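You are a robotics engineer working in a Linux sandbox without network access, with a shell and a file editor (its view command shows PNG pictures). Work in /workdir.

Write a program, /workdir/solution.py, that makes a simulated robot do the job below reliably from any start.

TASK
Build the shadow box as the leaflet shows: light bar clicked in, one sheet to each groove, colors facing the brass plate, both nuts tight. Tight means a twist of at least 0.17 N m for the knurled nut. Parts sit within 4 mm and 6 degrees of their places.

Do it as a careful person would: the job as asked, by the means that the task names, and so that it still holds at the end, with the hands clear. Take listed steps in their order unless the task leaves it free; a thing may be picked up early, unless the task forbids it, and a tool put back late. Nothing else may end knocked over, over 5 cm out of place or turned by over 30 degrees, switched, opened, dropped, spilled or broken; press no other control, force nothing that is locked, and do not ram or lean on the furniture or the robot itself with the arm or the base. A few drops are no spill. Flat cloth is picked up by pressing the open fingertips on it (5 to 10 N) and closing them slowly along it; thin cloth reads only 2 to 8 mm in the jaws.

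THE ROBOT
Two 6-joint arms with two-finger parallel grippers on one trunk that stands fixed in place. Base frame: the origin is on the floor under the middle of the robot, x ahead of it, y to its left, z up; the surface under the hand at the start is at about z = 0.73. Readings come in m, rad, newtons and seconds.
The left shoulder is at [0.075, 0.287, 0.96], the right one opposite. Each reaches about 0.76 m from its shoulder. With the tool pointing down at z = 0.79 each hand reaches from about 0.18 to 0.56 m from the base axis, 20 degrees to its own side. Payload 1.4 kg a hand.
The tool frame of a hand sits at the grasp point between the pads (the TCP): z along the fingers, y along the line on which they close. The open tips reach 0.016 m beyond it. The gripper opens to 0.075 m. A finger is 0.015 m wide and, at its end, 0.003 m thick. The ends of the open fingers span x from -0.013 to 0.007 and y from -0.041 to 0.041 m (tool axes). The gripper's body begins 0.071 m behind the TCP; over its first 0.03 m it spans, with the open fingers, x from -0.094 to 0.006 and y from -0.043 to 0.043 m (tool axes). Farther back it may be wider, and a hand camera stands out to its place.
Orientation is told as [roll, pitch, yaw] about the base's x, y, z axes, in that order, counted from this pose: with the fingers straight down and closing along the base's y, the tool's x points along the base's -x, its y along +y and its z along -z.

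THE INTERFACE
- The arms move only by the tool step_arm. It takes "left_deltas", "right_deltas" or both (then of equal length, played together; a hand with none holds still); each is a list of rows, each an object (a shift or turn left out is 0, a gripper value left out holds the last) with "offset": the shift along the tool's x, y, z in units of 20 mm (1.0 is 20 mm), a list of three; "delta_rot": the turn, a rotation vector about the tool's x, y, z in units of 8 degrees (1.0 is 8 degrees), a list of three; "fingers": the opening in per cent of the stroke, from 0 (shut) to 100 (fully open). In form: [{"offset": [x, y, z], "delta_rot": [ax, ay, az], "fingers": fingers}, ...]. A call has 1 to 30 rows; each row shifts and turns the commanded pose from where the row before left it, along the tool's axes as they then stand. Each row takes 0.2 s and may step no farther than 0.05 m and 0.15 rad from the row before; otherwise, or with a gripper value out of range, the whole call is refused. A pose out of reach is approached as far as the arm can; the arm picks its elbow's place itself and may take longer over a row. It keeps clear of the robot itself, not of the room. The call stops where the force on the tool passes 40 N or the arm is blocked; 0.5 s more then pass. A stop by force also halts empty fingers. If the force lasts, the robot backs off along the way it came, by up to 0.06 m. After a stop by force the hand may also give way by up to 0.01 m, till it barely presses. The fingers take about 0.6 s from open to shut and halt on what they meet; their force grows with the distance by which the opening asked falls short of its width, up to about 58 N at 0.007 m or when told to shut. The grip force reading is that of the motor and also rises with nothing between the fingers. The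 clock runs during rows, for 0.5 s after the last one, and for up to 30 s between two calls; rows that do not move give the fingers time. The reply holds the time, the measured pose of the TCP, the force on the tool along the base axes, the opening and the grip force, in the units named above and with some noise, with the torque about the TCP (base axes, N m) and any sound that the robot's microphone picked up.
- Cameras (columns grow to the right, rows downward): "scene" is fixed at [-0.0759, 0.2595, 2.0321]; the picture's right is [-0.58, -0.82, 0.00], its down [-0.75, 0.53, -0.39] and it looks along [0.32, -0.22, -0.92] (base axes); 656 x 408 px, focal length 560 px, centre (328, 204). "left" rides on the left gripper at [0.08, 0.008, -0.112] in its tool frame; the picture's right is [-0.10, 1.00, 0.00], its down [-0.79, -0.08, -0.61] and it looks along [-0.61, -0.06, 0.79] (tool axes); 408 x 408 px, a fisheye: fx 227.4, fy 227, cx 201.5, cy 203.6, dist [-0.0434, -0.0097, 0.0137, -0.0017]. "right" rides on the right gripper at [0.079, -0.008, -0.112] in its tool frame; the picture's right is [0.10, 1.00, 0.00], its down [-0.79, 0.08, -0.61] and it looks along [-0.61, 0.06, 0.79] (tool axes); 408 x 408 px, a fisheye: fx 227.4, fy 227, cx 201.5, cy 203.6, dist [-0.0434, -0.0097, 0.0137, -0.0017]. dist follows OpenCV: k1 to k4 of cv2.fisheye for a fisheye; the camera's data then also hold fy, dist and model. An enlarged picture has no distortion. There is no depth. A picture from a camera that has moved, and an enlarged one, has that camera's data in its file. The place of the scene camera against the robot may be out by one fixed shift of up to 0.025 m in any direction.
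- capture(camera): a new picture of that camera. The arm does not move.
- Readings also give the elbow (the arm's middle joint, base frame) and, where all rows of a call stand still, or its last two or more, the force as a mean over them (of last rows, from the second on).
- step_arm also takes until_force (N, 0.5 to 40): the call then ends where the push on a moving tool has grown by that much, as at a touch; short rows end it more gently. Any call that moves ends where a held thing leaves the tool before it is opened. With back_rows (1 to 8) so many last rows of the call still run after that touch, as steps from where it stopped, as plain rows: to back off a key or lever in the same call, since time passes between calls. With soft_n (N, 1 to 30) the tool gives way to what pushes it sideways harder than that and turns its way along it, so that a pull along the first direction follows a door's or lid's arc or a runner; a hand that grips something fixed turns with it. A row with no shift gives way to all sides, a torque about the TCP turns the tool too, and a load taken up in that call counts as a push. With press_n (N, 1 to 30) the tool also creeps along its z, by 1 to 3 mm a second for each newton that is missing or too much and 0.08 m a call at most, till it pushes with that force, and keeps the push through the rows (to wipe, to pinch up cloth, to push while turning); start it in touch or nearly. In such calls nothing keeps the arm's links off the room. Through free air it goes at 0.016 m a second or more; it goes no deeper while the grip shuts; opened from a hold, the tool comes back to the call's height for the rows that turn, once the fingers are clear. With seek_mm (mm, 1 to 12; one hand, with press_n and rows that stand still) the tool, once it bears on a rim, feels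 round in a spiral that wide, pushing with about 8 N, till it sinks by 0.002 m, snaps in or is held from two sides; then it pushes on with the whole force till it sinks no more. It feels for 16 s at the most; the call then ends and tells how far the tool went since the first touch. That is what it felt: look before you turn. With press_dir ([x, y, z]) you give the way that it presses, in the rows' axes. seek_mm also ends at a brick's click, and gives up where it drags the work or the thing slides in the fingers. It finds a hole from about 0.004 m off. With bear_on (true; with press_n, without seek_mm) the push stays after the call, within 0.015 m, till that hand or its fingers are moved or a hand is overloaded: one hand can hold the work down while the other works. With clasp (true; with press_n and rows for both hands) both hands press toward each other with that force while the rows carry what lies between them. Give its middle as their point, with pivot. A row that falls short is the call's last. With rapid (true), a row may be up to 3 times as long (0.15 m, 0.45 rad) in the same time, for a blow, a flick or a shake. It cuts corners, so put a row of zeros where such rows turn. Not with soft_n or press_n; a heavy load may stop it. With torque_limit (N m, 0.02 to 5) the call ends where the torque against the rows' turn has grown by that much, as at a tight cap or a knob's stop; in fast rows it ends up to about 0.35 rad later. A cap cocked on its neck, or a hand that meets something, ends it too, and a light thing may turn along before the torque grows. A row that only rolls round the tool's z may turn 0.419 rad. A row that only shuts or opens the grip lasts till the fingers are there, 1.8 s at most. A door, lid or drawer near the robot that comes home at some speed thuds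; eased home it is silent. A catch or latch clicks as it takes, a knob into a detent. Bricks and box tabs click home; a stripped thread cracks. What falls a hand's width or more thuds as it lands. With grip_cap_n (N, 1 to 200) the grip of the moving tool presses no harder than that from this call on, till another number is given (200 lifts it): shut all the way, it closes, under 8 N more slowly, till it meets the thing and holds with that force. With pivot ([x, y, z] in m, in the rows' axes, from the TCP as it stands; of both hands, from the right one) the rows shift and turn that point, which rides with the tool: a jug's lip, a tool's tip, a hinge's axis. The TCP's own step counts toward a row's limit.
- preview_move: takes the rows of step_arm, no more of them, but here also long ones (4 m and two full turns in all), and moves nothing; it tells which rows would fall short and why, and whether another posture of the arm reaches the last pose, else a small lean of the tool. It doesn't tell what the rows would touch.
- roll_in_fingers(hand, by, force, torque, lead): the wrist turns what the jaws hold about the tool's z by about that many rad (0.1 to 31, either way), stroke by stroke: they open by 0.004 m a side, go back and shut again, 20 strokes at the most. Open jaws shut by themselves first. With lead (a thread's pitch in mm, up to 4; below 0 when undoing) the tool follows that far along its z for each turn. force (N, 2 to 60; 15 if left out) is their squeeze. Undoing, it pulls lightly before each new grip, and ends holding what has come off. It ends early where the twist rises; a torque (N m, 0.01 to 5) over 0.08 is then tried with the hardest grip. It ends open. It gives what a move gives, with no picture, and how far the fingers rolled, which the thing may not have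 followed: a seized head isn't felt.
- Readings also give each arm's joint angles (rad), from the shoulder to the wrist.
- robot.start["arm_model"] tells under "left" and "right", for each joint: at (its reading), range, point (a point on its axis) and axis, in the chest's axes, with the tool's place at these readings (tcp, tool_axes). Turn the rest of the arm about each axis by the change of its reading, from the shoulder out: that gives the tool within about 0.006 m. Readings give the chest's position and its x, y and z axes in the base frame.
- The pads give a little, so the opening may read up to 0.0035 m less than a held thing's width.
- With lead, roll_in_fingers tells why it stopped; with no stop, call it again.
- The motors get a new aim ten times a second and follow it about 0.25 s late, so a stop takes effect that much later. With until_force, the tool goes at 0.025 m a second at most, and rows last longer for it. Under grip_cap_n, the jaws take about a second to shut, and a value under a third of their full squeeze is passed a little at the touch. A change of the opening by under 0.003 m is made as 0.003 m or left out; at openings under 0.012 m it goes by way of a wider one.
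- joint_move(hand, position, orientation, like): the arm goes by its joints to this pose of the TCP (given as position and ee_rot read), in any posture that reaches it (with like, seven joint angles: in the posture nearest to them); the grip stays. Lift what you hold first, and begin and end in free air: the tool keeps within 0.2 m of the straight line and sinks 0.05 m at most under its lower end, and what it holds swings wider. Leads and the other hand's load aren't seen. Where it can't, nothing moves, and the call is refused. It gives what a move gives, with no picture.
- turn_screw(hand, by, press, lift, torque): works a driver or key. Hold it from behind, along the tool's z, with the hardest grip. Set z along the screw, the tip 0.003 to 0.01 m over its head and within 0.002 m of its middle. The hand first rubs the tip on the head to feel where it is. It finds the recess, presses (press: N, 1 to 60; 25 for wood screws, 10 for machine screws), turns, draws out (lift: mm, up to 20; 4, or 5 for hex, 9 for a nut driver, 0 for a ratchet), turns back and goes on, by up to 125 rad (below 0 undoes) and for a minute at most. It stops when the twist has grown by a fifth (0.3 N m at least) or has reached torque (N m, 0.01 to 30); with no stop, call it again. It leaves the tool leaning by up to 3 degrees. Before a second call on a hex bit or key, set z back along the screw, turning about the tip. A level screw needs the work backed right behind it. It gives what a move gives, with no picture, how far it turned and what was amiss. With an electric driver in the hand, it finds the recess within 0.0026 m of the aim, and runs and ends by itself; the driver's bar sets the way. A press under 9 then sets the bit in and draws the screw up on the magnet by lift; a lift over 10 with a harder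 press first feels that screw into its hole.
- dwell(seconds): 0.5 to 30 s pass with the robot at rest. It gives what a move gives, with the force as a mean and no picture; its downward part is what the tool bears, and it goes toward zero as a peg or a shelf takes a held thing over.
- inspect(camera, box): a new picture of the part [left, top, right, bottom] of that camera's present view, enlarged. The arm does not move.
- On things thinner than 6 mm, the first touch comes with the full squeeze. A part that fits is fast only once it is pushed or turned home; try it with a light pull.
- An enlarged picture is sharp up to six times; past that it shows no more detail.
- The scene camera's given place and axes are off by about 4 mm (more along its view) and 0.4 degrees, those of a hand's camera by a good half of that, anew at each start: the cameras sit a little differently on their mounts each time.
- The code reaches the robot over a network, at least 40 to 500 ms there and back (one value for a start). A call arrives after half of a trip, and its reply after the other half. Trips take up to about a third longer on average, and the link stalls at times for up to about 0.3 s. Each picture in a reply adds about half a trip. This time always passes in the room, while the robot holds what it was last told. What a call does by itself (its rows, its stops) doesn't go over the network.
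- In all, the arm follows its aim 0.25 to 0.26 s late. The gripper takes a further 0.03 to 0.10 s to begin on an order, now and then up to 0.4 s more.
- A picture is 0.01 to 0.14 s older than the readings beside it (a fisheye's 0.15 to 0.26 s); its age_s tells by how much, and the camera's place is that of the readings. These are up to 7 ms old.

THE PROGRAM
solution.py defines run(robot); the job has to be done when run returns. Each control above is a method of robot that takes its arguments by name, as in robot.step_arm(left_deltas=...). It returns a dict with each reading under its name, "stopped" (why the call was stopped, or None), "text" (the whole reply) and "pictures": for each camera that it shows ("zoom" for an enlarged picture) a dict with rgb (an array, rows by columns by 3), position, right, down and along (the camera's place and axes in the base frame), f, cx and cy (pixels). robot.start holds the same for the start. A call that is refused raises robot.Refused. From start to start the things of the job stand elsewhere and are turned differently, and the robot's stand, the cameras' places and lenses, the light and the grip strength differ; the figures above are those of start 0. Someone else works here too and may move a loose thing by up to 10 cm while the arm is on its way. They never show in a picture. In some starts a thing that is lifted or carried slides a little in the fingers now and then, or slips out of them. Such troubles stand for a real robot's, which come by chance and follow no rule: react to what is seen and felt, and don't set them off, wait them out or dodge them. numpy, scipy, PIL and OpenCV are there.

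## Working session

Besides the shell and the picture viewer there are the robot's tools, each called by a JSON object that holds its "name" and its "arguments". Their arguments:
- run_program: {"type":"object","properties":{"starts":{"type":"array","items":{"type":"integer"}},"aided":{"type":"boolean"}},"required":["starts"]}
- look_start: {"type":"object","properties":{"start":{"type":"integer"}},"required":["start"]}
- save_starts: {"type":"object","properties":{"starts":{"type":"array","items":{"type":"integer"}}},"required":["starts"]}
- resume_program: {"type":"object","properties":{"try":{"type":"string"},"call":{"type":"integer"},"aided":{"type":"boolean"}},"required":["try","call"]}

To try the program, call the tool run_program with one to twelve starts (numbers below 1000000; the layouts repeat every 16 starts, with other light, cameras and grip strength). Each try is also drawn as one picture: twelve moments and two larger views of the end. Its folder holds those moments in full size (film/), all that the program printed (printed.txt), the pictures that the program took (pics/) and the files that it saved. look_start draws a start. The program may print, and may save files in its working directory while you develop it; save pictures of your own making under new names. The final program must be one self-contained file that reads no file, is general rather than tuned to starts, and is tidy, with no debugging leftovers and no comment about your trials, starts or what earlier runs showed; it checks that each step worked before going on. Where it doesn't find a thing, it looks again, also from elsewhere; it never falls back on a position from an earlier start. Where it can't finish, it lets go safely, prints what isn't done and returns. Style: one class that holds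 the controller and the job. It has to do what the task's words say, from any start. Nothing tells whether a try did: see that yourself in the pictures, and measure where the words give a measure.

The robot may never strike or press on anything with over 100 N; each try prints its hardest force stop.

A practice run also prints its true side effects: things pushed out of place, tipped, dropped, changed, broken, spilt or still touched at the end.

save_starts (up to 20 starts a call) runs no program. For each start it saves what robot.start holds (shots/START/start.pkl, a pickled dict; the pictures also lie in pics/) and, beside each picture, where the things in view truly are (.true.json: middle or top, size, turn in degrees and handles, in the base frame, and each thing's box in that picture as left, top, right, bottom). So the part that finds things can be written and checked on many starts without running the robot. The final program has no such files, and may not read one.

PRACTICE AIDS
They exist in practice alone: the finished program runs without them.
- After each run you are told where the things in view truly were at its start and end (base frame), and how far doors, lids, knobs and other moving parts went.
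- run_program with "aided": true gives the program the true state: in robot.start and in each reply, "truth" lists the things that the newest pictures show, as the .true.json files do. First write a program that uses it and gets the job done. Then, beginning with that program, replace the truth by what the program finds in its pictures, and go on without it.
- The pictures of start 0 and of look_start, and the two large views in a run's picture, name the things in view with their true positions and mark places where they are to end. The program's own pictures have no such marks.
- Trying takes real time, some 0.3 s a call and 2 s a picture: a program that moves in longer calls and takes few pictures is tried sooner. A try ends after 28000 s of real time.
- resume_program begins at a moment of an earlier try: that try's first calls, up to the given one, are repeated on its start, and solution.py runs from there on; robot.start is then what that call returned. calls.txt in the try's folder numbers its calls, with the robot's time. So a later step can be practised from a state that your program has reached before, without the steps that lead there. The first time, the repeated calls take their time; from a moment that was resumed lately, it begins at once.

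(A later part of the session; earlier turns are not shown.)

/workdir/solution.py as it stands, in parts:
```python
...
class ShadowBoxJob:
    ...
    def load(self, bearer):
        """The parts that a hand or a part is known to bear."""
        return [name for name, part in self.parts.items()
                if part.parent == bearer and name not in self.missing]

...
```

View /workdir/tmp/m.png

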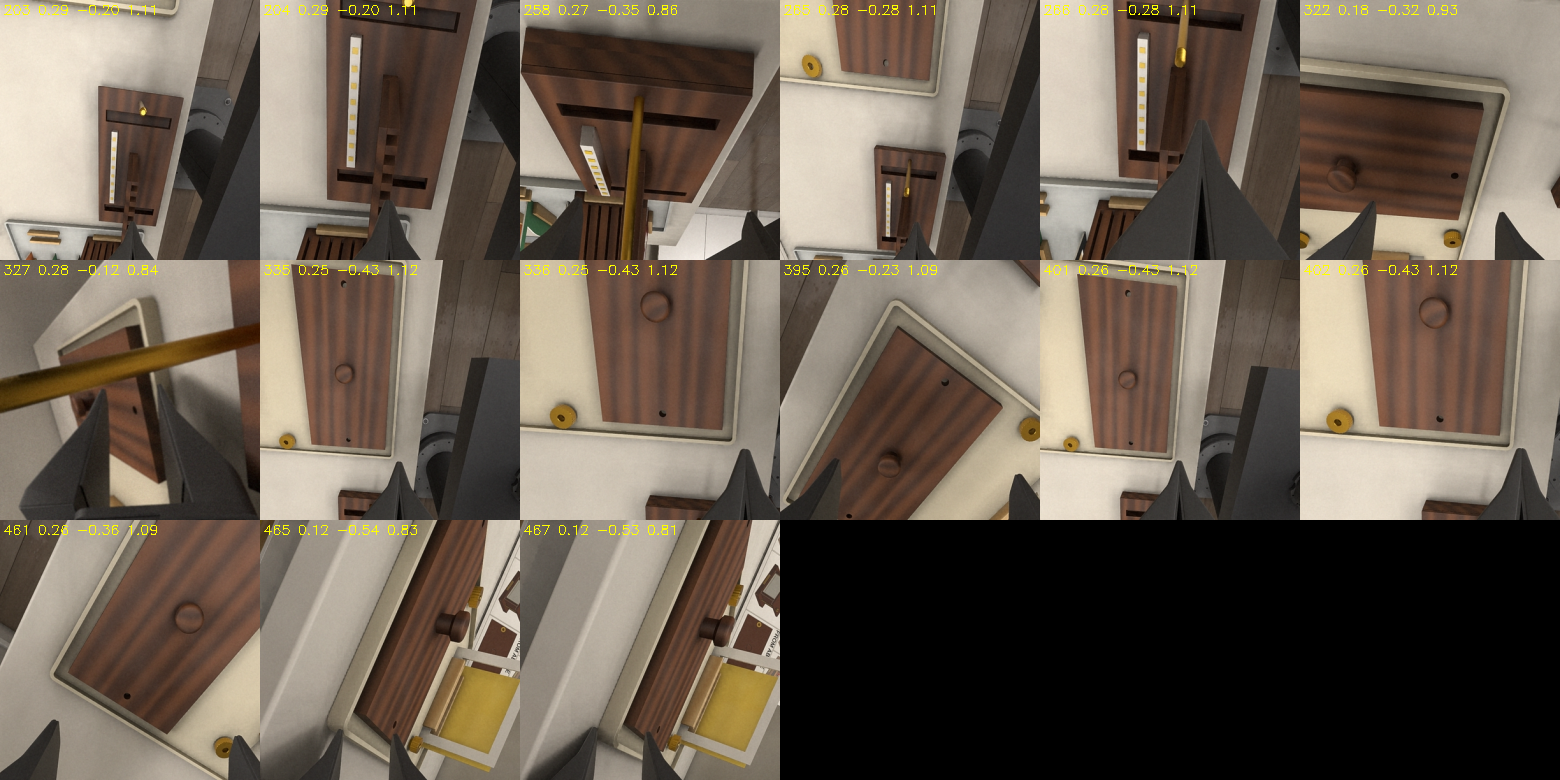

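```bash
cd /workdir && cat src/d_filter.py
```

```text
# ---------------------------------------------------------------- the job

# An arm's errors: joint zeros, sag per N m, its base, its camera's mount, and what is left.
ZERO, SAG, BASE, MOUNT, REST = (slice(6 * k, 6 * k + 6) for k in range(5))
REST_SPREAD = np.repeat([0.7 * MM, 0.2 * DEG], 3)
ARM_SPREAD = np.r_[np.array([1, 1, 1, 2.5, 2.5, 2.5]) * DEG,
                   np.array([0.01, 0.1, 0.15, 0.6, 0.6, 0.01]) * DEG,
                   np.repeat([5 * MM, 0.6 * DEG], 3),
                   np.repeat([2 * MM, 0.25 * DEG], 3),
                   REST_SPREAD]
ARM_STRAY = ARM_SPREAD * np.repeat([0.1, 0.1, 0.1, 0, 2], 6)
# What makes an arm lag its aim, in the order of lag_terms.
OFFSET, WEIGHT = slice(6, 12), slice(14, 15)
LAG_SPREAD = np.r_[np.full(6, 0.3), np.repeat([1.5 * MM, 0.25 * DEG], 3), 0.04, 0.04, 0.5]
LAG_DRIFT = np.r_[np.full(6, 0.02), np.repeat([0.5 * MM, 0.1 * DEG], 3), 0.005, 0.005, 0.02]
# The shares of a shape's edges that a picture has to show: to follow it, and to find it anew.
FOUND, LIKELY, SURE, CLEAR = 0.48, 0.56, 0.7, 0.75
# A nut's pitch, the twist that makes it tight, what the joints add to that, and the push on it.
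PITCH, TIGHT, WRIST_FRICTION, BEARING = 1 * MM, 0.17, 0.16, 10
AIM_SCATTER = np.repeat([0.5 * MM, 0.13 * DEG], 3)


def spread(x=0.05, y=0.05, z=0.05, roll=0.02, pitch=0.02, yaw=0.02):
    """Standard deviations of a pose, from millimetres and degrees."""
    return np.array([x * MM, y * MM, z * MM, roll * DEG, pitch * DEG, yaw * DEG])


class Setback(Exception):
    """A step has not worked; lost names the parts that may not be where they are thought to be."""

    def __init__(self, message, *lost):
        super().__init__(message)
        self.lost = lost


class ShadowBoxJob:
    def __init__(self, robot):
        self.robot = robot
        self.rng = np.random.default_rng(0)
        self.parts = {}
        self.furniture = list(FURNITURE)
        self.slid, self.clicked = dict.fromkeys(HANDS, 0.0), False
        self.arms = {hand: SimpleNamespace(index=30 * k, errors=np.zeros(30), joints=None)
                     for k, hand in enumerate(HANDS)}
        self.covariance = np.diag(np.tile(ARM_SPREAD, 2) ** 2)
        self.note(robot.start)
        self.lenses = {hand: robot.start["pictures"][hand] for hand in HANDS}
        for hand, arm in self.arms.items():
            arm.mount = inverse(arm.read) @ self.given_camera(self.lenses[hand])
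            self.stand(arm)
            arm.lag, arm.trust = np.r_[np.ones(6), np.zeros(9)], np.diag(LAG_SPREAD ** 2)
        self.list_parts()

    # ------------------------------------------------------------ the model of the scene

    def list_parts(self):
        """Enters all parts, with the place where the search for each is to begin."""
        self.put("plinth", spot(0.38, 0, TABLE), spread(), form=PLINTH)
        for hand, form, racks in zip(HANDS, (PAPER_TRAY, WOOD_TRAY), (PAPER_RACKS, WOOD_RACKS)):
            beside = spot(0.39, 0.3 * HANDS[hand], TABLE, -np.pi / 2)
            self.put(TRAYS[hand], beside, spread(), form=form)
            for name, rack in zip(RACKED[hand], racks):
                pose = spot(*np.array(rack) * MM, TRAY_FLOOR)
                self.put(name, pose, spread(2, 0.5, 0.2, 2.5, 0.1, 0.5), TRAYS[hand], SHEET)
                self.parts[name].rack = pose, TRAYS[hand]
        for hand, rack in zip(HANDS, SIDE_RACKS):
            self.put(hand + " side", spot(*np.array(rack) * MM, TRAY_FLOOR),
                     spread(1, 3, 0.2, 0.2, 1.5, 1), "paper tray", SIDE)
        for name, form in LOOSE.items():
            self.put(name, spot(z=TRAY_FLOOR), spread(), "wood tray", form)
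        self.missing, self.strayed, self.toppled = {*BASES, *LOOSE}, set(), set()

    def note(self, reply):
        """Takes in the readings; the farther an arm has gone, the less its last sight holds."""
        self.reply = reply
        self.clicked |= "heard: snap" in reply["text"]
        for hand, arm in self.arms.items():
            angles = Rotation.from_euler("xyz", reply[hand + "_ee_rot"]).as_matrix()
            arm.read = frame(reply[hand + "_position"], angles @ DOWN)
            arm.gap = reply[hand + "_finger_gap"]
            arm.force = np.array(reply[hand + "_force"])
            joints = solve(hand, arm.read)
            if arm.joints is not None:
                self.fade(arm, np.exp(-0.01 - np.linalg.norm(joints - arm.joints) / 0.8))
            arm.joints = joints

    def fade(self, arm, kept):
        rest = np.arange(30)[REST] + arm.index
        arm.errors[REST] *= kept
        self.covariance[rest] *= kept
        self.covariance[:, rest] *= kept
        self.covariance[rest, rest] += REST_SPREAD ** 2 * (1 - kept ** 2)

    @staticmethod
    def given_camera(picture):
        axes = np.array([picture["right"], picture["down"], picture["along"]]).T
        return frame(picture["position"], Rotation.from_matrix(axes).as_matrix())

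    def put(self, name, pose, doubt, parent=None, form=None):
        """Enters a part anew, at a pose in its parent's frame: a part, a hand or the room."""
        if name not in self.parts:
            self.parts[name] = SimpleNamespace(index=len(self.covariance), form=form, origin=None)
            self.covariance = np.pad(self.covariance, (0, 6))
        part = self.parts[name]
        part.pose, part.parent = pose, parent
        own = np.arange(6) + part.index
        self.covariance[own] = self.covariance[:, own] = 0
        self.loosen(name, doubt)

    def loosen(self, name, doubt):
        """Adds doubt to a part's pose, in its own axes set level or, if held, in the tool's."""
        part, up = self.parts[name], self.where(name)[2, :3]
        level = spin(unit(np.cross(Z, up)) * np.arccos(up[2].clip(-1, 1)))
        modes = adjoint(inverse(part.pose) if part.parent in HANDS else level) * doubt
        own = slice(part.index, part.index + 6)
        self.covariance[own, own] += modes @ modes.T

    def true_tool(self, hand, joints):
        """Where the tool truly is at these readings, and how that follows from the errors."""
        arm, base = self.arms[hand], frame(shoulder(hand))
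        torques = gravity_torques(*chain(hand, joints))
        points, axes, tool = chain(hand, joints + arm.errors[ZERO] + arm.errors[SAG] * torques)
        tool = base @ nudge(arm.errors[BASE]) @ inverse(base) @ tool @ nudge(arm.errors[REST])
        slopes = np.zeros((6, len(self.covariance)))
        own = slopes[:, arm.index:arm.index + 30]
        own[:, ZERO] = np.c_[np.cross(points, axes), axes].T
        own[:, SAG] = own[:, ZERO] * torques
        own[:, BASE], own[:, REST] = adjoint(base), adjoint(tool)
        return tool, slopes

    def locate(self, name):
        """Pose of a part or a tool in the room, with its slopes along the filter's state."""
        if name is None:
            return np.eye(4), np.zeros((6, len(self.covariance)))
        if name in self.arms:
            return self.true_tool(name, self.arms[name].joints)
        part = self.parts[name]
        pose, slopes = self.locate(part.parent)
        pose = pose @ part.pose
        slopes[:, part.index:part.index + 6] = adjoint(pose)
        return pose, slopes

    def where(self, name):
        return self.locate(name)[0]

    def camera(self, hand):
        arm = self.arms[hand]
        pose, slopes = self.locate(hand)
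        pose = pose @ arm.mount @ nudge(arm.errors[MOUNT])
        slopes[:, arm.index:arm.index + 30][:, MOUNT] = adjoint(pose)
        return pose, slopes

    def state(self):
        return ({hand: arm.errors.copy() for hand, arm in self.arms.items()},
                {name: part.pose for name, part in self.parts.items()})

    def set_state(self, state, change):
        for hand, arm in self.arms.items():
            arm.errors = state[0][hand] + change[arm.index:arm.index + 30]
        for name, part in self.parts.items():
            part.pose = state[1][name] @ nudge(change[part.index:part.index + 6])

    # ------------------------------------------------------------ seeing

    def photo(self, hand, points=None, margin=8):
        """A picture from a hand, enlarged about these points if any are given."""
        if points is None:
            picture = self.robot.capture(camera=hand)["pictures"][hand]
        else:
            lens = self.lenses[hand]
            pixels = project(lens, carry(inverse(self.camera(hand)[0]), points))
            size = np.array(lens["rgb"].shape[1::-1])
            pixels = pixels.clip(0.08 * size, 0.92 * size)
            middle = (pixels.min(0) + pixels.max(0)) / 2
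            half = np.maximum(np.ptp(pixels, axis=0) / 2 + margin, 30)
            box = np.clip([middle - half, middle + half], 0.04 * size, 0.96 * size).astype(int)
            picture = self.robot.inspect(camera=hand, box=box.ravel().tolist())["pictures"]["zoom"]
        return self.develop(hand, picture)

    def develop(self, hand, picture):
        smooth = cv2.GaussianBlur(picture["rgb"].astype(np.float32), (0, 0), 0.6)
        grain = np.median(np.linalg.norm(smooth[:, 1:] - smooth[:, :-1], axis=2))
        return dict(picture, hand=hand, smooth=smooth, grain=0.5 * grain + 0.3)

    def in_sight(self, points, eye, gone=None):
        """Which points no part and no hand hides."""
        seen = np.ones(len(points), bool)
        for name, form in self.things().items():
            if name != gone:
                back = inverse(self.where(name))
                seen[seen] = ~screened(form, carry(back, points[seen]), carry(back, eye))
        return seen

    def colours_at(self, picture, name, spots):
        """The colours of those spots on a part that a picture shows."""
        camera, points = self.camera(picture["hand"])[0], carry(self.where(name), spots)
        pixels = project(picture, carry(inverse(camera), points))
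        shown = self.in_sight(points, camera[:3, 3]) & in_picture(picture, pixels)
        return pick(picture["smooth"], pixels[None])[0, shown]

    def marks_on(self, picture, names):
        """Points along the parts' edges, and how surely the picture should show each."""
        camera = self.camera(picture["hand"])[0]
        found = []
        for number, name in enumerate(names):
            pose, edges = self.where(name), self.things()[name].edges
            to_camera = inverse(camera) @ pose
            rays = unit(inverse(to_camera)[:3, 3] - edges[:, :3])
            facing = np.c_[(edges[:, 6:9] * rays).sum(1), (edges[:, 9:12] * rays).sum(1)]
            outline = facing.prod(1) < 0
            shown = outline | (facing.min(1) > 0) & (edges[:, 12] == 0)
            ends = project(picture, carry(to_camera, edges[:, :6].reshape(-1, 2, 3)))
            lengths = np.linalg.norm(ends[:, 1] - ends[:, 0], axis=1)
            counts = np.round(np.minimum(lengths / 5, 150) + 0.15).astype(int) * shown
            which = np.repeat(np.arange(len(edges)), counts)
            rank = np.arange(len(which)) - (np.cumsum(counts) - counts)[which]
            share = (rank + 0.5) / counts[which]
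            edges, course = edges[which], edges[which, 3:6] - edges[which, :3]
            own = edges[:, :3] + share[:, None] * course
            found.append(np.c_[carry(pose, own), own, unit(course), edges[:, 6:9] + edges[:, 9:12],
                               edges[:, 13] * outline[which], np.full(len(own), number)])
        table = np.vstack(found)
        ahead = carry(inverse(camera), table[:, :3])
        table = table[in_picture(picture, project(picture, ahead)) & (ahead[:, 2] > 0.01)]
        table = table[self.in_sight(table[:, :3], camera[:3, 3])]
        return SimpleNamespace(own=table[:, 3:6], course=table[:, 6:9], outward=table[:, 9:12],
                               tone=table[:, 12], part=table[:, 13].astype(int), names=names,
                               due=1 - 0.65 * screened(TRUNK, table[:, :3], camera[:3, 3]))

    def lay(self, picture, marks):
        """Lays the marks over the picture; slopes tells how the state shifts them crosswise."""
        camera, camera_slopes = self.camera(picture["hand"])
        count = len(marks.own)
        marks.pixels, marks.normals = np.zeros((2, count, 2))
        marks.tones, marks.scales = np.zeros((2, count))
        marks.slopes = np.zeros((count, len(self.covariance)))
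        for number, name in enumerate(marks.names):
            mine = marks.part == number
            pose, slopes = self.locate(name)
            points = carry(pose, marks.own[mine])
            pixels = project(picture, carry(inverse(camera), points))
            flow = np.stack([project(picture, carry(inverse(camera), points + 1e-5 * axis)) - pixels
                             for axis in np.eye(3)], axis=2) / 1e-5
            normals = unit(np.einsum("nij,nj->ni", flow, marks.course[mine] @ pose[:3, :3].T))
            normals = normals[:, ::-1] * (-1, 1)
            pull = np.einsum("ni,nij->nj", normals, flow)
            outward = (pull * (marks.outward[mine] @ pose[:3, :3].T)).sum(1)
            marks.pixels[mine], marks.normals[mine] = pixels, normals
            marks.tones[mine] = marks.tone[mine] * np.sign(outward)
            marks.scales[mine] = np.linalg.norm(pull, axis=1)
            marks.slopes[mine] = np.c_[pull, np.cross(points, pull)] @ (slopes - camera_slopes)

    def shows_face(self, hand, name):
        """Tells if a part is a sheet that has strayed and that a camera sees from a broad side."""
        eye = carry(inverse(self.where(name)), self.camera(hand)[0][:3, 3])
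        return name in self.strayed & SHEETS.keys() and abs(unit(eye)[1]) > 0.35

    def match(self, picture, names):
        """Fits the named parts to a picture and returns the fit, without taking it over."""
        start, change = self.state(), np.zeros(len(self.covariance))
        values, vectors = np.linalg.eigh(self.covariance)
        root = vectors * np.sqrt(values.clip(0))
        fit = SimpleNamespace(start=start, change=change, covariance=self.covariance, quality=0.0,
                              first=0.0, likeness=0.0, evidence=-np.inf)
        marks = self.marks_on(picture, names)
        if len(marks.own) < 30:
            return fit
        self.lay(picture, marks)
        modes = marks.slopes @ root
        reach = int(min(3 * np.sqrt((modes ** 2).sum(1).max()) + 4, 90))
        _, sizes, ways = np.linalg.svd(modes, full_matrices=False)
        ways = ways[sizes > 0.5 * np.sqrt(len(modes))][:8]
        white = np.zeros(len(root))
        if len(ways):
            few = slice(None, None, len(modes) // 500 + 1)
            strength = edge_profiles(picture, marks, reach)[0]
            if len(names) == 1 and self.shows_face(picture["hand"], names[0]):
                strength *= sheet_borders(picture, marks, reach, SHEETS[names[0]])
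            white = likeliest_shift(strength[few], modes[few] @ ways.T, self.rng) @ ways
        for number, slack in enumerate((3.0, 2.0, 1.5, 1.0, 1.0)):
            self.set_state(start, root @ white)
            if number in (0, 2):
                marks = self.marks_on(picture, names)
            if len(marks.own) < 30:
                self.set_state(start, change)
                return fit
            self.lay(picture, marks)
            noise = np.hypot(0.35, 0.12 * MM * marks.scales)
            profiles = edge_profiles(picture, marks, 7)
            offsets, strength = nearest_edges(*profiles, 3 * slack * noise[:, None])
            modes, step = marks.slopes @ root, np.zeros(len(root))
            for _ in range(3):
                misses = (offsets - modes @ step) / (slack * noise)
                weights = strength / (1 + misses ** 2 / 2) ** 2 / (2.5 * noise) ** 2
                information = np.eye(len(root)) + modes.T @ (modes * weights[:, None])
                step = np.linalg.solve(information, modes.T @ (weights * offsets) - white)
            white = white + step
        misses = (offsets - modes @ step) / noise
        marks.hits = np.minimum(2 * strength, 1) * np.exp(-misses ** 2 / 4.5)
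        fit.change, fit.covariance = root @ white, root @ np.linalg.solve(information, root.T)
        fit.first = shown_share(marks, marks.part == 0, 2, 4)
        fit.quality = min(shown_share(marks, marks.part >= 0), fit.first,
                          shown_share(marks, marks.part > 0, 10, 10) + 0.1)
        fit.likeness = min(fit.quality, all_round(marks))
        form = self.things()[names[0]]
        if names[0] in self.strayed and form.colour == WALNUT:
            wood = likeness(self.colours_at(picture, names[0], form.skin), WALNUT)
            fit.likeness = min(fit.likeness, 0.4 + wood.sum() / (len(wood) + 1))
        fit.evidence = (marks.hits - 0.4 * marks.due).sum()
        self.set_state(start, change)
        return fit

    def adopt(self, fit):
        self.set_state(fit.start, fit.change)
        self.covariance = (fit.covariance + fit.covariance.T) / 2

    def match_astray(self, picture, names, strays=(), pose=None):
        """Like match, but for an arm and parts that are farther off, or from another pose."""
        state, covariance = self.state(), self.covariance.copy()
        own = np.arange(30) + self.arms[picture["hand"]].index
        self.covariance[own, own] += ARM_STRAY ** 2
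        for name, doubt in strays:
            self.loosen(name, doubt)
        if pose is not None:
            self.parts[names[0]].pose = pose
        fit = self.match(picture, names)
        self.set_state(state, 0 * fit.change)
        self.covariance = covariance
        return fit

    def see(self, picture, *names, strays=()):
        """Updates the model if the parts are in a picture; strays tell how they may be off.

        A load may also have swung in the fingers, and the bar may be a lamp off, as they repeat.
        """
        def or_better(*guess):
            fit = self.match_astray(picture, names, *guess)
            return fit if fit.quality > best.quality + 0.05 else best

        best, part = self.match(picture, names), self.parts.get(names[0])
        for stray in [[]] + [[stray] for stray in strays]:
            if best.quality < CLEAR:
                best = or_better(stray)
        for swing, way in product((7, 14, 21, 28), both(DEG)):
            if strays and part.parent in HANDS and best.first < SURE:
                best = or_better(strays[:1], swivel(TIP, Y * swing * way) @ part.pose)
        for hop in both(LAMP_PITCH):
            if names[0] == "light bar":
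                best = or_better([], part.pose @ spot(hop))
        if best.quality >= FOUND:
            self.adopt(best)
        return best.quality >= FOUND

    def outline(self, name, margin=0.0):
        corners = carry(self.where(name), self.parts[name].form.corners)
        return np.vstack(corners + margin * COMPASS[:, None])

    def look(self, hand, *names, about=None, strays=()):
        """Takes an enlarged picture of parts and tells if they were found in it."""
        picture = self.photo(hand, self.outline(names[0], 0.015) if about is None else about)
        return self.see(picture, *names, strays=strays)

    def sight_fingers(self, hand):
        """The fingertips show how the camera sits on its mount."""
        self.grip(hand, 0.03)
        tips = carry(self.where(hand), [(0, -0.025, 0.016), (0, 0.025, -0.02)])
        self.look(hand, hand, about=tips)
```

```bash
cd /workdir && cat dev/devjob.py | cut -c1-260; cat tmp/ck.py; cat tmp/s.sh tmp/seg.sh
```

```text
import pickle, time, traceback, base64, zlib, re
LOG = open('log.txt', 'w'); REC = open('rec.pkl', 'wb')
def say(*a): print(*a, file=LOG, flush=True)
class Counted:
    fuse = None
    def __init__(self, robot, n=0): self.r = robot; self.n = n; self.start = robot.start; self.Refused = robot.Refused; self.t = 0; self.truth = []; self.known = {}; self.watch(robot.start)
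    def watch(self, r):
        if not r.get('truth'): return
        self.truth = r['truth']; T = {}
        for t in r['truth']: T.setdefault(t['name'], []).append(np.r_[np.array(t['centre']) / MM, t.get('yaw', 0), t.get('tilt', 0)])
        for n, ps in T.items():
            old = self.known.setdefault(n, [])
            for p in ps:
                if not any(np.linalg.norm((p - q)[:3]) < 6 and abs(p - q)[4] < 4 for q in old[-40:] if len(ps) > 1 or 'nut' in n or 'side' in n or q is old[-1]):
                    if old: say('   truth#%d %s %s' % (self.n, n, np.round(p).astype(int)))
                    old.append(p)
    def __getattr__(self, name):
        f = getattr(self.r, name)
        def call(**k):
            self.n += 1
            key = self.fuse and self.fuse[0] + '_deltas'
            if name == 'step_arm' and key in k and 'offset' in k[key][0]:
                rows = k[key]
                if self.fuse[1] < len(rows):
                    i, w = self.fuse[1:]; self.fuse = None; rows = rows[:i + 3][:28]; rows[min(i, len(rows) - 1)]['fingers'] = w
                    r = f(**{key: rows + [{}, {}]}); self.n += 1; r = f(**{key: [{'fingers': 0}]}); self.t = r['t']; say('   #%d DROPPED' % self.n)
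                    return dict(r, text='out of reach')
                self.fuse[1] -= len(rows)
            r = f(**k); self.t = r.get('t', self.t)
            extra = [l for l in r['text'].split('\n') if l.strip() and not re.match(r'(t:|left_|right_|chest|left joints|right joints|picture|camera|head pan|stops so far)', l)]
            if name not in ('inspect', 'capture') and extra: say('   #%d %s: %s' % (self.n, name, ' | '.join(extra)[:600]))
            self.watch(r)
            return r
        return call
class Dev(ShadowBoxJob):
    clicked = False; missing = set(); done = 0; aims = None; tag = 'start'; shots = 0
    def __init__(self, robot, ck=None):
        if ck is None: super().__init__(Counted(robot)); return
        d = pickle.loads(zlib.decompress(base64.b64decode(ck)))
        self.robot = Counted(robot, d.pop('calls')); self.__dict__.update(d); self.shots = 0
        for n, p in self.parts.items(): p.form = form_of(n); p.origin = getattr(p, 'origin', None)
        if isinstance(self.furniture, dict): self.furniture = FURNITURE + [box + (*self.middle[:2], 0) for box in LEAFLET]
        for h, racks in zip(HANDS, (PAPER_RACKS, WOOD_RACKS)):
            for n in RACKED[h]:
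                p = self.parts[n]
                if not hasattr(p, 'rack'): p.rack = min([spot(*np.array(r) * MM, TRAY_FLOOR) for r in racks], key=lambda r: np.linalg.norm((self.where(TRAYS[h]) @ r - self.where(n))[:2, 3])), TRAYS[h]
        for a in self.arms.values(): a.push = getattr(a, 'push', 0 * Z); a.anchor = getattr(a, 'anchor', a.read[:3, 3])
        self.note(robot.start) if 'left_position' in robot.start else None
    def check(self, tag):
        d = {k: v for k, v in self.__dict__.items() if k not in ('robot', 'parts', 'reply', 'lenses')}
        d['parts'] = {n: SimpleNamespace(**{**vars(p), 'form': None}) for n, p in self.parts.items()}
        d['lenses'] = {n: dict(l, rgb=np.zeros(l['rgb'].shape[:2], bool)) for n, l in self.lenses.items()}
        d['calls'] = self.robot.n
        pickle.dump(d, open('ck_%d.pkl' % self.robot.n, 'wb')); say('== %s: checkpoint %d t=%.0f cpu=%.0f' % (tag, self.robot.n, self.robot.t, time.process_time()))
    def steps(self):
        def wrapped(title, step):
            def f():
                self.tag = title.split(' the ')[-1]; self.aims = None
                try: step()
                except Setback as e: say('!! %s: %s @%s' % (self.tag, e, '>'.join(l.name for l in traceback.extract_tb(e.__traceback__)[1:]))); self.peek(); raise
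                self.done += 1; self.peek(False); self.check(title)
            return f
        return [(t, wrapped(t, s)) for t, s in super().steps()][self.done:STOP]
    def take_over(self, hand, name, *a):
        super().take_over(hand, name, *a)
        if DROPS.get(name): k = DROPS[name].pop(0); self.robot.fuse = k and [hand, k, (self.arms[hand].gap + .006) / .075 * 100]
    def peek(self, tell=True):
        if PEEK:
            self.robot.capture(camera='scene'); T = true_poses(self.robot.truth); out = []
            for n in self.things().keys() - HANDS.keys():
                ps = T.get(n) or T.get(n.split()[-1])
                if ps:
                    d = min((p - self.where(n) for p in ps), key=lambda d: np.linalg.norm(d[:3, 3]))[:3, 3] / MM
                    if np.linalg.norm(d) > 14: out.append('%s %s' % (n, np.round(d)))
            if out and tell: say('   ?? model off:', *out)
    def recover(self, lost):
        self.check('before recovery %s' % (lost,)); self.aims = None
        try: super().recover(lost)
        except Setback as e: say('!! recovery: %s' % e); raise
    def develop(self, hand, picture):
        self.shots += 1
        pickle.dump(dict(number=self.shots - 1, cam=hand, pic=dict(picture, rgb=cv2.imencode('.png', picture['rgb'])[1]), tag=self.tag, r={k: v for k, v in self.reply.items() if k not in ('pictures', 'text', 'truth')}, truth=self.robot.truth, call=self.robot.n
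        return dict(super().develop(hand, picture), number=self.shots - 1)
    def match(self, picture, names):
        f = super().match(picture, names); f.number = picture['number']; f.names = names; self.tried.append(f)
        pickle.dump(dict(fit=picture['number'], names=names, q=f.quality, px=f.marks.pixels if f.count else None, hits=f.marks.hits if f.count else None), REC)
        return f
    tried = []
    def pick_out(self, hand, name, *a):
        Dev.tried = []; Dev.bests = []; r = super().pick_out(hand, name, *a); p = r.start[1][name] @ nudge(r.change[self.parts[name].index:][:6]) if r else np.eye(4)
        say(' pick[%d] %s %s %s' % (r.number if r else -1, hand, name, 'at %s %.0f' % (np.round(p[:3, 3] / MM), heading(p) / DEG) if r and r.likeness > LIKELY else 'NONE'), *['%.2f' % f.likeness for f in self.bests], 'ev %.0f' % r.evidence if r else ''); retur
    def back_in_rack(self, hand, name): r = super().back_in_rack(hand, name); f = self.tried[-1]; say(' pick rack[%d] %s %s q%.2f first %.2f' % (f.number, name, r, f.quality, f.first)); return r
    bests = []
    def either_way(self, *a): f = super().either_way(*a); self.bests.append(f); return f
    def find_front(self, hand, name):
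        super().find_front(hand, name); say(' front[%d] %s %s' % (self.shots - 1, name, heading(self.where(name)) // DEG), *['%.0f/%.2f' % (f.evidence, f.likeness) for f in self.tried[-2:]])
    def see(self, picture, *names, **k):
        h = picture['hand']; before = {n: inverse(self.where(h)) @ self.where(n) for n in names[:2]}; Dev.tried = []
        r = super().see(picture, *names, **k); f = max(self.tried, key=lambda f: f.quality)
        say(' see[%d] %s q%s n%d s%.1f%s' % (picture['number'], h, '/'.join('%.2f' % f.quality for f in self.tried), f.count, f.surprise, '' if r else ' FAIL'),
            '; '.join('%s %s' % (n, show(inverse(before[n]) @ inverse(self.where(h)) @ self.where(n))) for n in before), ' '.join('%.2f/%d' % (f.marks.hits[f.marks.part == k].sum() / max(1, (f.marks.part == k).sum()), (f.marks.part == k).sum()) for k in range(
        if self.aims and r: say('      rel', show(inverse(self.where('plinth') @ self.aims[1]) @ self.where(self.aims[0])))
        return r
    def bring(self, hand, name, place, *a): self.aims = name, place; super().bring(hand, name, place, *a)
    def off_place(self, name, place): say('   off', name, show(inverse(self.where('plinth') @ place) @ self.where(name))); return super().off_place(name, place)
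    def sort_sheets(self, hand):
        super().sort_sheets(hand); say(' sorted', [(n, round(self.parts[n].pose[1, 3] / MM)) for n in RACKED[hand]])
    def stroke(self, hand, name, yaws, *a):
        r = super().stroke(hand, name, yaws, *a); say(' stroke', name, round((yaws[0] - yaws[-1]) / DEG), 'turned %.0f' % (r[0] / DEG), r[1], 'h %.1f' % (self.parts[name].pose[2, 3] / MM - 152), [(t['centre'][2], t['yaw']) for t in self.robot.truth if 'nut' in
    def watch(self, hand, *a):
        r = super().watch(hand, *a); say(' watch', hand, r, round(heading(self.where(hand) @ frame(rotation=DOWN)) / DEG)); return r
    def grip(self, hand, gap, **k):
        g = super().grip(hand, gap, **k); say(' grip %s %.1f -> %.1f (%.0f N)' % (hand, gap / MM, g / MM, self.reply[hand + '_grip_force'])); return g
    def play(self, hand, path, *a, **k):
        try: super().play(hand, path, *a, **k)
        finally:
            arm = self.arms[hand]
            say(' move#%d %s rows %d at %s lag %s F %s Tz %.2f gap %.1f' % (self.robot.n, hand, len(path), np.round(self.where(hand)[:3, 3] / MM).astype(int), np.round(self.err(hand, self.true_tool(hand, arm.wish)[0]), 1), arm.force, self.reply[hand + '_torque
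    def snapshot(self):
        return dict(mount={h: a.mount for h, a in self.arms.items()}, cov=self.covariance.astype(np.float32), errors={h: a.errors.copy() for h, a in self.arms.items()},
            parts={n: (p.index, p.pose.copy(), p.parent) for n, p in self.parts.items()}, furniture=self.furniture, missing=set(self.missing))
    def err(self, hand, pose):
        a = self.where(hand); return np.r_[(a[:3, 3] - pose[:3, 3]) / MM, twist_of(a @ inverse(pose))[3:] / DEG]
def P(p, yaw=0, tilt=0, lean=0): return frame(p, pointing(yaw * DEG, tilt * DEG, lean * DEG))
CK = None; STOP = None; DROPS = {}; PEEK = True
def body(j): j.run()
def run(robot):
    j = Dev(robot, CK)
    try: body(j)
    except Exception: tb = traceback.format_exc().split('\n'); say('!! ERROR', ' '.join([l.split()[-1] for l in tb if 'File' in l] + tb[-2:])); print(tb[-2]); j.check('fail')
    REC.flush(); say('end t=%.0f' % j.robot.t)
import sys;sys.path.insert(0,'tmp')
from dry import *
def load(run,n,cls=Dry):
    d=pickle.load(open('/workdir/runs/%s/ck_%d.pkl'%(run.replace('_','_start'),n),'rb'))
    j=make(0);j.__class__=cls;forms={n:p.form for n,p in j.parts.items()};d.pop('lenses');j.__dict__.update(d)
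    for n,p in j.parts.items(): p.form=forms[n]
    return j
#!/bin/bash
# s.sh RUN [pattern]: summary of a batch
for d in $(ls -dv /workdir/runs/$1_start*); do echo "--${d##*start}: $(grep '^==' $d/log.txt | grep -v recovery | tail -1 | cut -c4-) $(tail -1 $d/log.txt | cut -c1-12)"; grep -E "${2:-^!!|FAIL|NONE|step_arm: [^h]|thud|\?\?}" $d/log.txt | sed 's/  */ /g; s/; the commanded pose is now the measured one//; s/\[ /[/g' | cut -c1-${W:-130} | uniq | head -${N:-8}; done
#!/bin/bash
# seg.sh RUN_START from-regex to-regex filter-regex [width]
sed -n "/$2/,/$3/p" /workdir/runs/${1/_/_start}/log.txt | grep -E "$4" | sed 's/  */ /g; s/\[ /[/g; s/ \]/]/g; s/; the commanded pose is now the measured one//; s/ 0.00\/0//g; s/\b0\.\([0-9]\)/.\1/g' | cut -c1-${5:-150}
```

```bash
cd /workdir && cp solution.py tmp/final_070.py && cat > tmp/moves.py <<'E'
import glob,cv2,numpy as np,json,sys
d,a,b,n,c=sys.argv[1],*map(int,sys.argv[2:6])
fs=sorted(glob.glob(f'runs/{d.replace("_","_start")}/pics/*_zoom.png'),key=lambda f:int(f.split('/')[-1].split('_')[0]))
t=[];last=None;cnt=0
for k,f in enumerate(fs):
    p=np.array(json.load(open(f[:-3]+'json'))['position'])
    if last is None or np.linalg.norm(p-last)>.003: cnt=0
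    cnt+=1;last=p
    if cnt<=1:t.append((k,f))
print(len(fs),len(t));out=[]
for k,f in t[a:b or None]:
    im=cv2.resize(cv2.imread(f),(n,n),interpolation=cv2.INTER_AREA);cv2.putText(im,'%d #%s'%(k,f.split('/')[-1][:-9]),(3,14),0,.45,(0,255,255),1);out.append(im)
out=out+[out[0]*0]*(-len(out)%c);cv2.imwrite('tmp/m.png',np.vstack([np.hstack(out[k:k+c]) for k in range(0,len(out),c)]))
E
python3 tmp/moves.py 071_129 -78 -38 170 10; cp tmp/m.png tmp/m_129.png; python3 tmp/moves.py 071_132 -72 -42 170 10
```

```text
223 159
213 151
```

View /workdir/tmp/m_129.png

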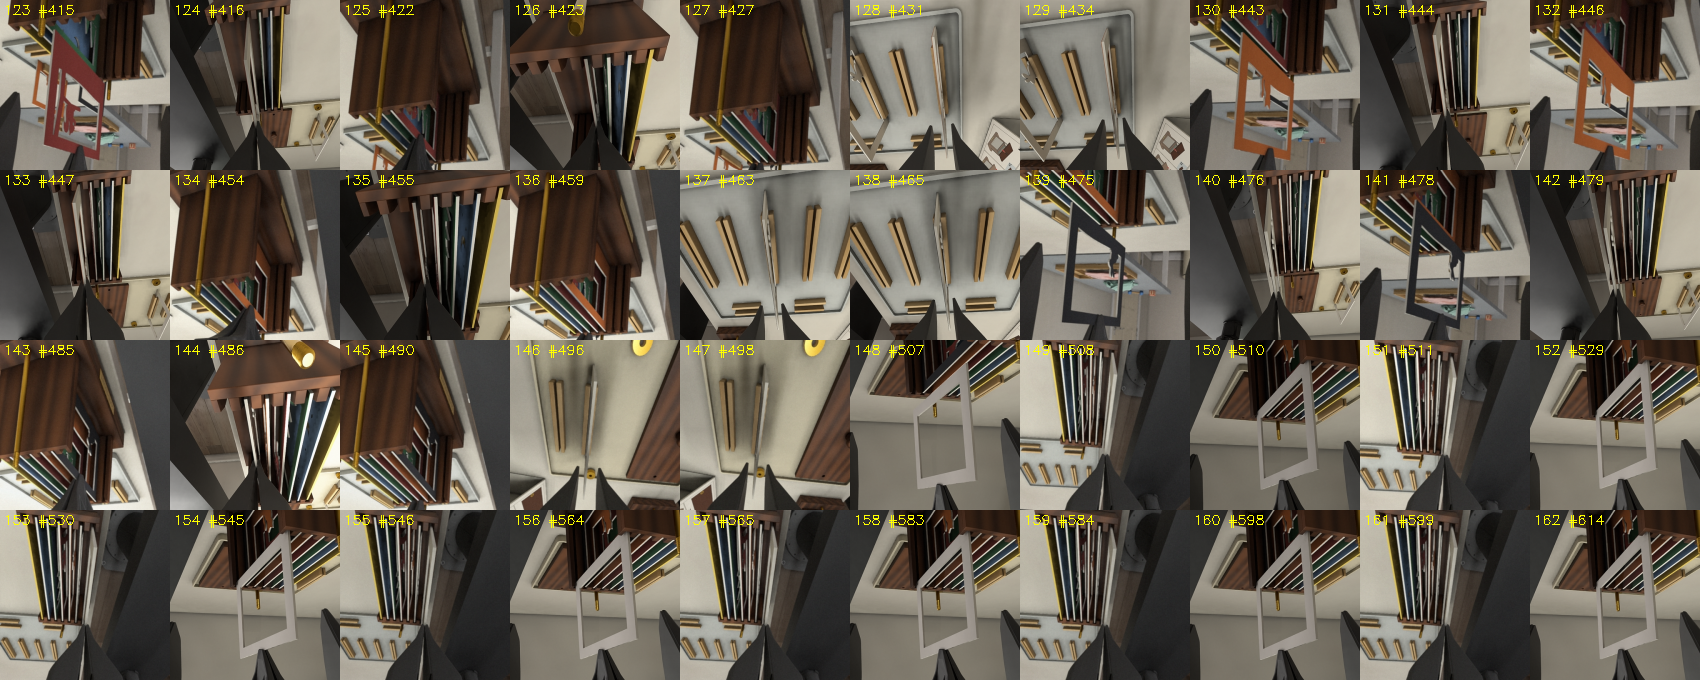

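View /workdir/tmp/m.png

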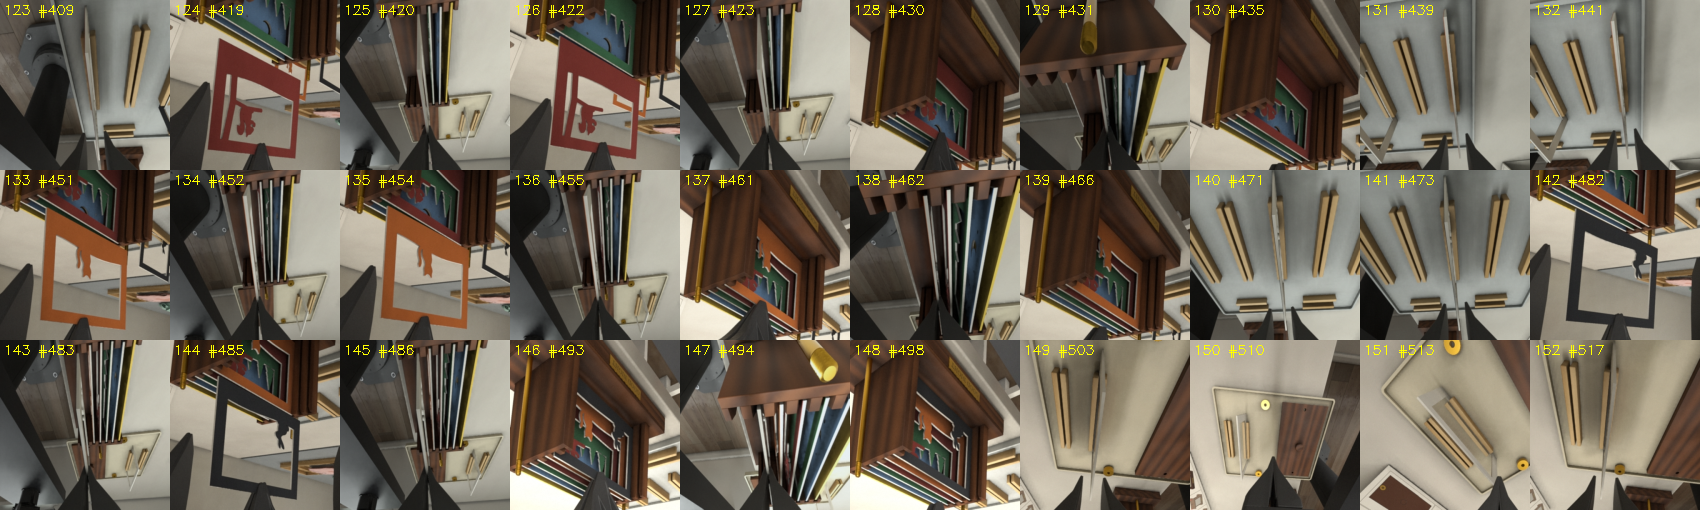

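```bash
cd /workdir && grep -H "pick\[.*side" runs/06[0-9]_*/log.txt runs/05[5-9]_*/log.txt | sed 's/runs\///; s/_start/_/; s/\/log.txt//; s/  */ /g; s/\b0\.\([0-9]\)/.\1/g' | cut -c1-190 | tail -30; grep -n "^SIDE\b\|^SIDE =\|^SHEET =" -A7 src/b_shapes.py | head -50; grep -n "def all_round" -A12 src/c_vision.py; grep -n "def shown_share" -A12 src/c_vision.py; grep -n "origin\|\.rack" src/*.py
```

```text
065_70: pick[151] left left side at [320. 200. 732.] -90 .74 .14 .28 .09 .22 .21 .08 .30 .19 .36 .39 .27 .27 .12 .32 .08 .29 .24 .19 .22 .15 .17 .08 .30 .34 .73 .03 .08 .11 .47 .03 .10 .07 .
065_72: pick[59] left right side at [419. 169. 735.] -89 .79 .12 .23 .15 .21 .32 .23 .16 .25 .47 .28 .16 .28 .14 .37 .19 .20 .14 .08 .33 .15 .29 .08 .18 .14 .21 .14 .27 .08 .35 .08 .10 .13 .
065_73: pick[77] left left side at [245. 191. 735.] -90 .79 .08 .22 .10 .28 .37 .27 .17 .25 .38 .30 .07 .28 .20 .17 .77 .22 .21 .30 .38 .25 .28 .14 .23 .11 .20 .23 .17 .15 .77 .11 .17 .30 .3
065_74: pick[113] left left side at [373. 138. 734.] -91 .82 .09 .32 .11 .28 ev 87
065_77: pick[133] left left side at [330. 96. 734.] -89 .79 .09 .15 .11 .20 .22 .10 .11 .15 .44 .78 .06 .17 .24 .32 .22 .27 .20 .20 .38 .11 .12 .22 .20 .18 .32 .19 .15 .17 .19 .32 .23 .20 .0
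065_79: pick[84] left left side at [289. 199. 733.] -89 .74 .07 .26 .09 .39 .34 .20 .26 .29 .54 .19 .19 .26 .19 .10 .11 .17 .30 .74 .06 .35 .19 .44 .22 .10 .25 .15 .37 .12 .07 .09 .12 .20 .1
065_80: pick[87] left left side at [245. 146. 733.] -92 .77 .09 .18 .11 .18 .20 .17 .14 .00 .40 .36 .12 .24 .17 .35 .79 .16 .23 .18 .32 .18 .13 .21 .07 .26 .35 .21 .16 .15 .31 .23 .07 .14 .2
065_81: pick[99] left left side at [344. 207. 735.] -88 .66 .16 .22 .15 .23 .28 .09 .16 .27 .19 .11 .23 .17 .10 .18 .08 .08 .15 .06 .31 .09 .13 .11 .17 .19 .11 .08 .15 .22 .24 .75 .14 .21 .0
069_102: pick[81] left left side at [331. 198. 734.] -90 .69 .13 .23 .14 .21 .11 .10 .12 .09 .22 .17 .15 .17 .36 .36 .77 .11 .11 .13 .37 .45 .12 .36 .33 .17 .25 .07 .08 .03 .29 .68 .21 .19 .
059_67: pick[127] left left side at [339. 138. 734.] -91 .79 .07 .30 .16 .19 .24 .10 .09 .29 .40 .12 .10 .20 .23 .35 .28 .16 .15 .18 .31 .32 .20 .15 .19 .44 .21 .10 .27 .07 .42 .24 .06 .21 .
167:SHEET = shape(block(both(76.4), both(1.2), (0, 112)), width=2.4, fallen=(90, 80, 65, 40))
168-# A sheet stands only where it was put, but it may fall flat across the racks.
169-SHEET.rests[0] = lifted(SHEET.rests[1], 19 * MM)
170-SHEET_BORDER = MM * np.array([(x, -1.2, z) for x in range(-70, 71, 10) for z in range(67, 108, 10)
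171-                              if abs(x) == 70 or z == 107])
172-# The sheets with their colours, in the order of their grooves from the back.
173-SHEETS = {"back board": (190, 160, 55), "moon": (105, 135, 165), "fir": (75, 118, 85),
174-          "squirrel": (115, 60, 55), "cat": (172, 105, 60), "rabbit": (45, 45, 45),
135:def all_round(marks):
136-    """How well the marks lie on edges, with each of the four sides counted alike."""
137-    outward = np.sign((marks.normals * (marks.pixels - marks.pixels.mean(0))).sum(1))
138-    angles = np.arctan2(*marks.normals.T * outward)
139-    sides = np.round((angles - np.angle(np.exp(2j * angles).sum()) / 2) / (np.pi / 2)) % 4
140-    return np.mean([shown_share(marks, sides == k) for k in range(4)])
141-
142-
143-def likeliest_shift(strength, modes, rng):
144-    """Anneals a swarm over the uncertain directions; modes holds pixels per sigma."""
145-    sizes = np.sqrt((modes ** 2).mean(0))
146-    swarm = rng.normal(size=(1500, len(sizes))) * 1.3
147-    swarm[0] = 0
129:def shown_share(marks, which, hits=0.0, count=0.5):
130-    """The share of some marks that lie on edges, with so many hits in so many taken for granted."""
131-    due = np.maximum(marks.due, marks.hits)
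132-    return (marks.hits[which].sum() + hits) / (due[which].sum() + count)
133-
134-
135-def all_round(marks):
136-    """How well the marks lie on edges, with each of the four sides counted alike."""
137-    outward = np.sign((marks.normals * (marks.pixels - marks.pixels.mean(0))).sum(1))
138-    angles = np.arctan2(*marks.normals.T * outward)
139-    sides = np.round((angles - np.angle(np.exp(2j * angles).sum()) / 2) / (np.pi / 2)) % 4
140-    return np.mean([shown_share(marks, sides == k) for k in range(4)])
141-
src/a_math.py:65:    """Maps a small motion in a frame's own axes to the same motion about the base origin."""
src/d_filter.py:66:                self.parts[name].rack = pose, TRAYS[hand]
src/d_filter.py:103:            self.parts[name] = SimpleNamespace(index=len(self.covariance), form=form, origin=None)
src/g_find.py:102:        pose, tray = self.parts[name].rack
src/g_find.py:114:        if plate and part.origin is not None and np.linalg.norm((part.origin - last)[:2, 3]) < 0.1:
src/g_find.py:115:            last = part.origin
src/h_hold.py:35:            self.parts[name].origin = self.where(name)
src/h_hold.py:65:            raise Setback(f"the {name} binds in its rack", name, self.parts[name].rack[1])
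src/k_main.py:60:            origin = self.parts[name].origin @ inverse(self.parts[name].pose)
src/k_main.py:62:                self.travel(hand, lifted(origin, 0.04))
src/k_main.py:63:                self.glide(hand, origin, pace=4 * MM, free=False)
```

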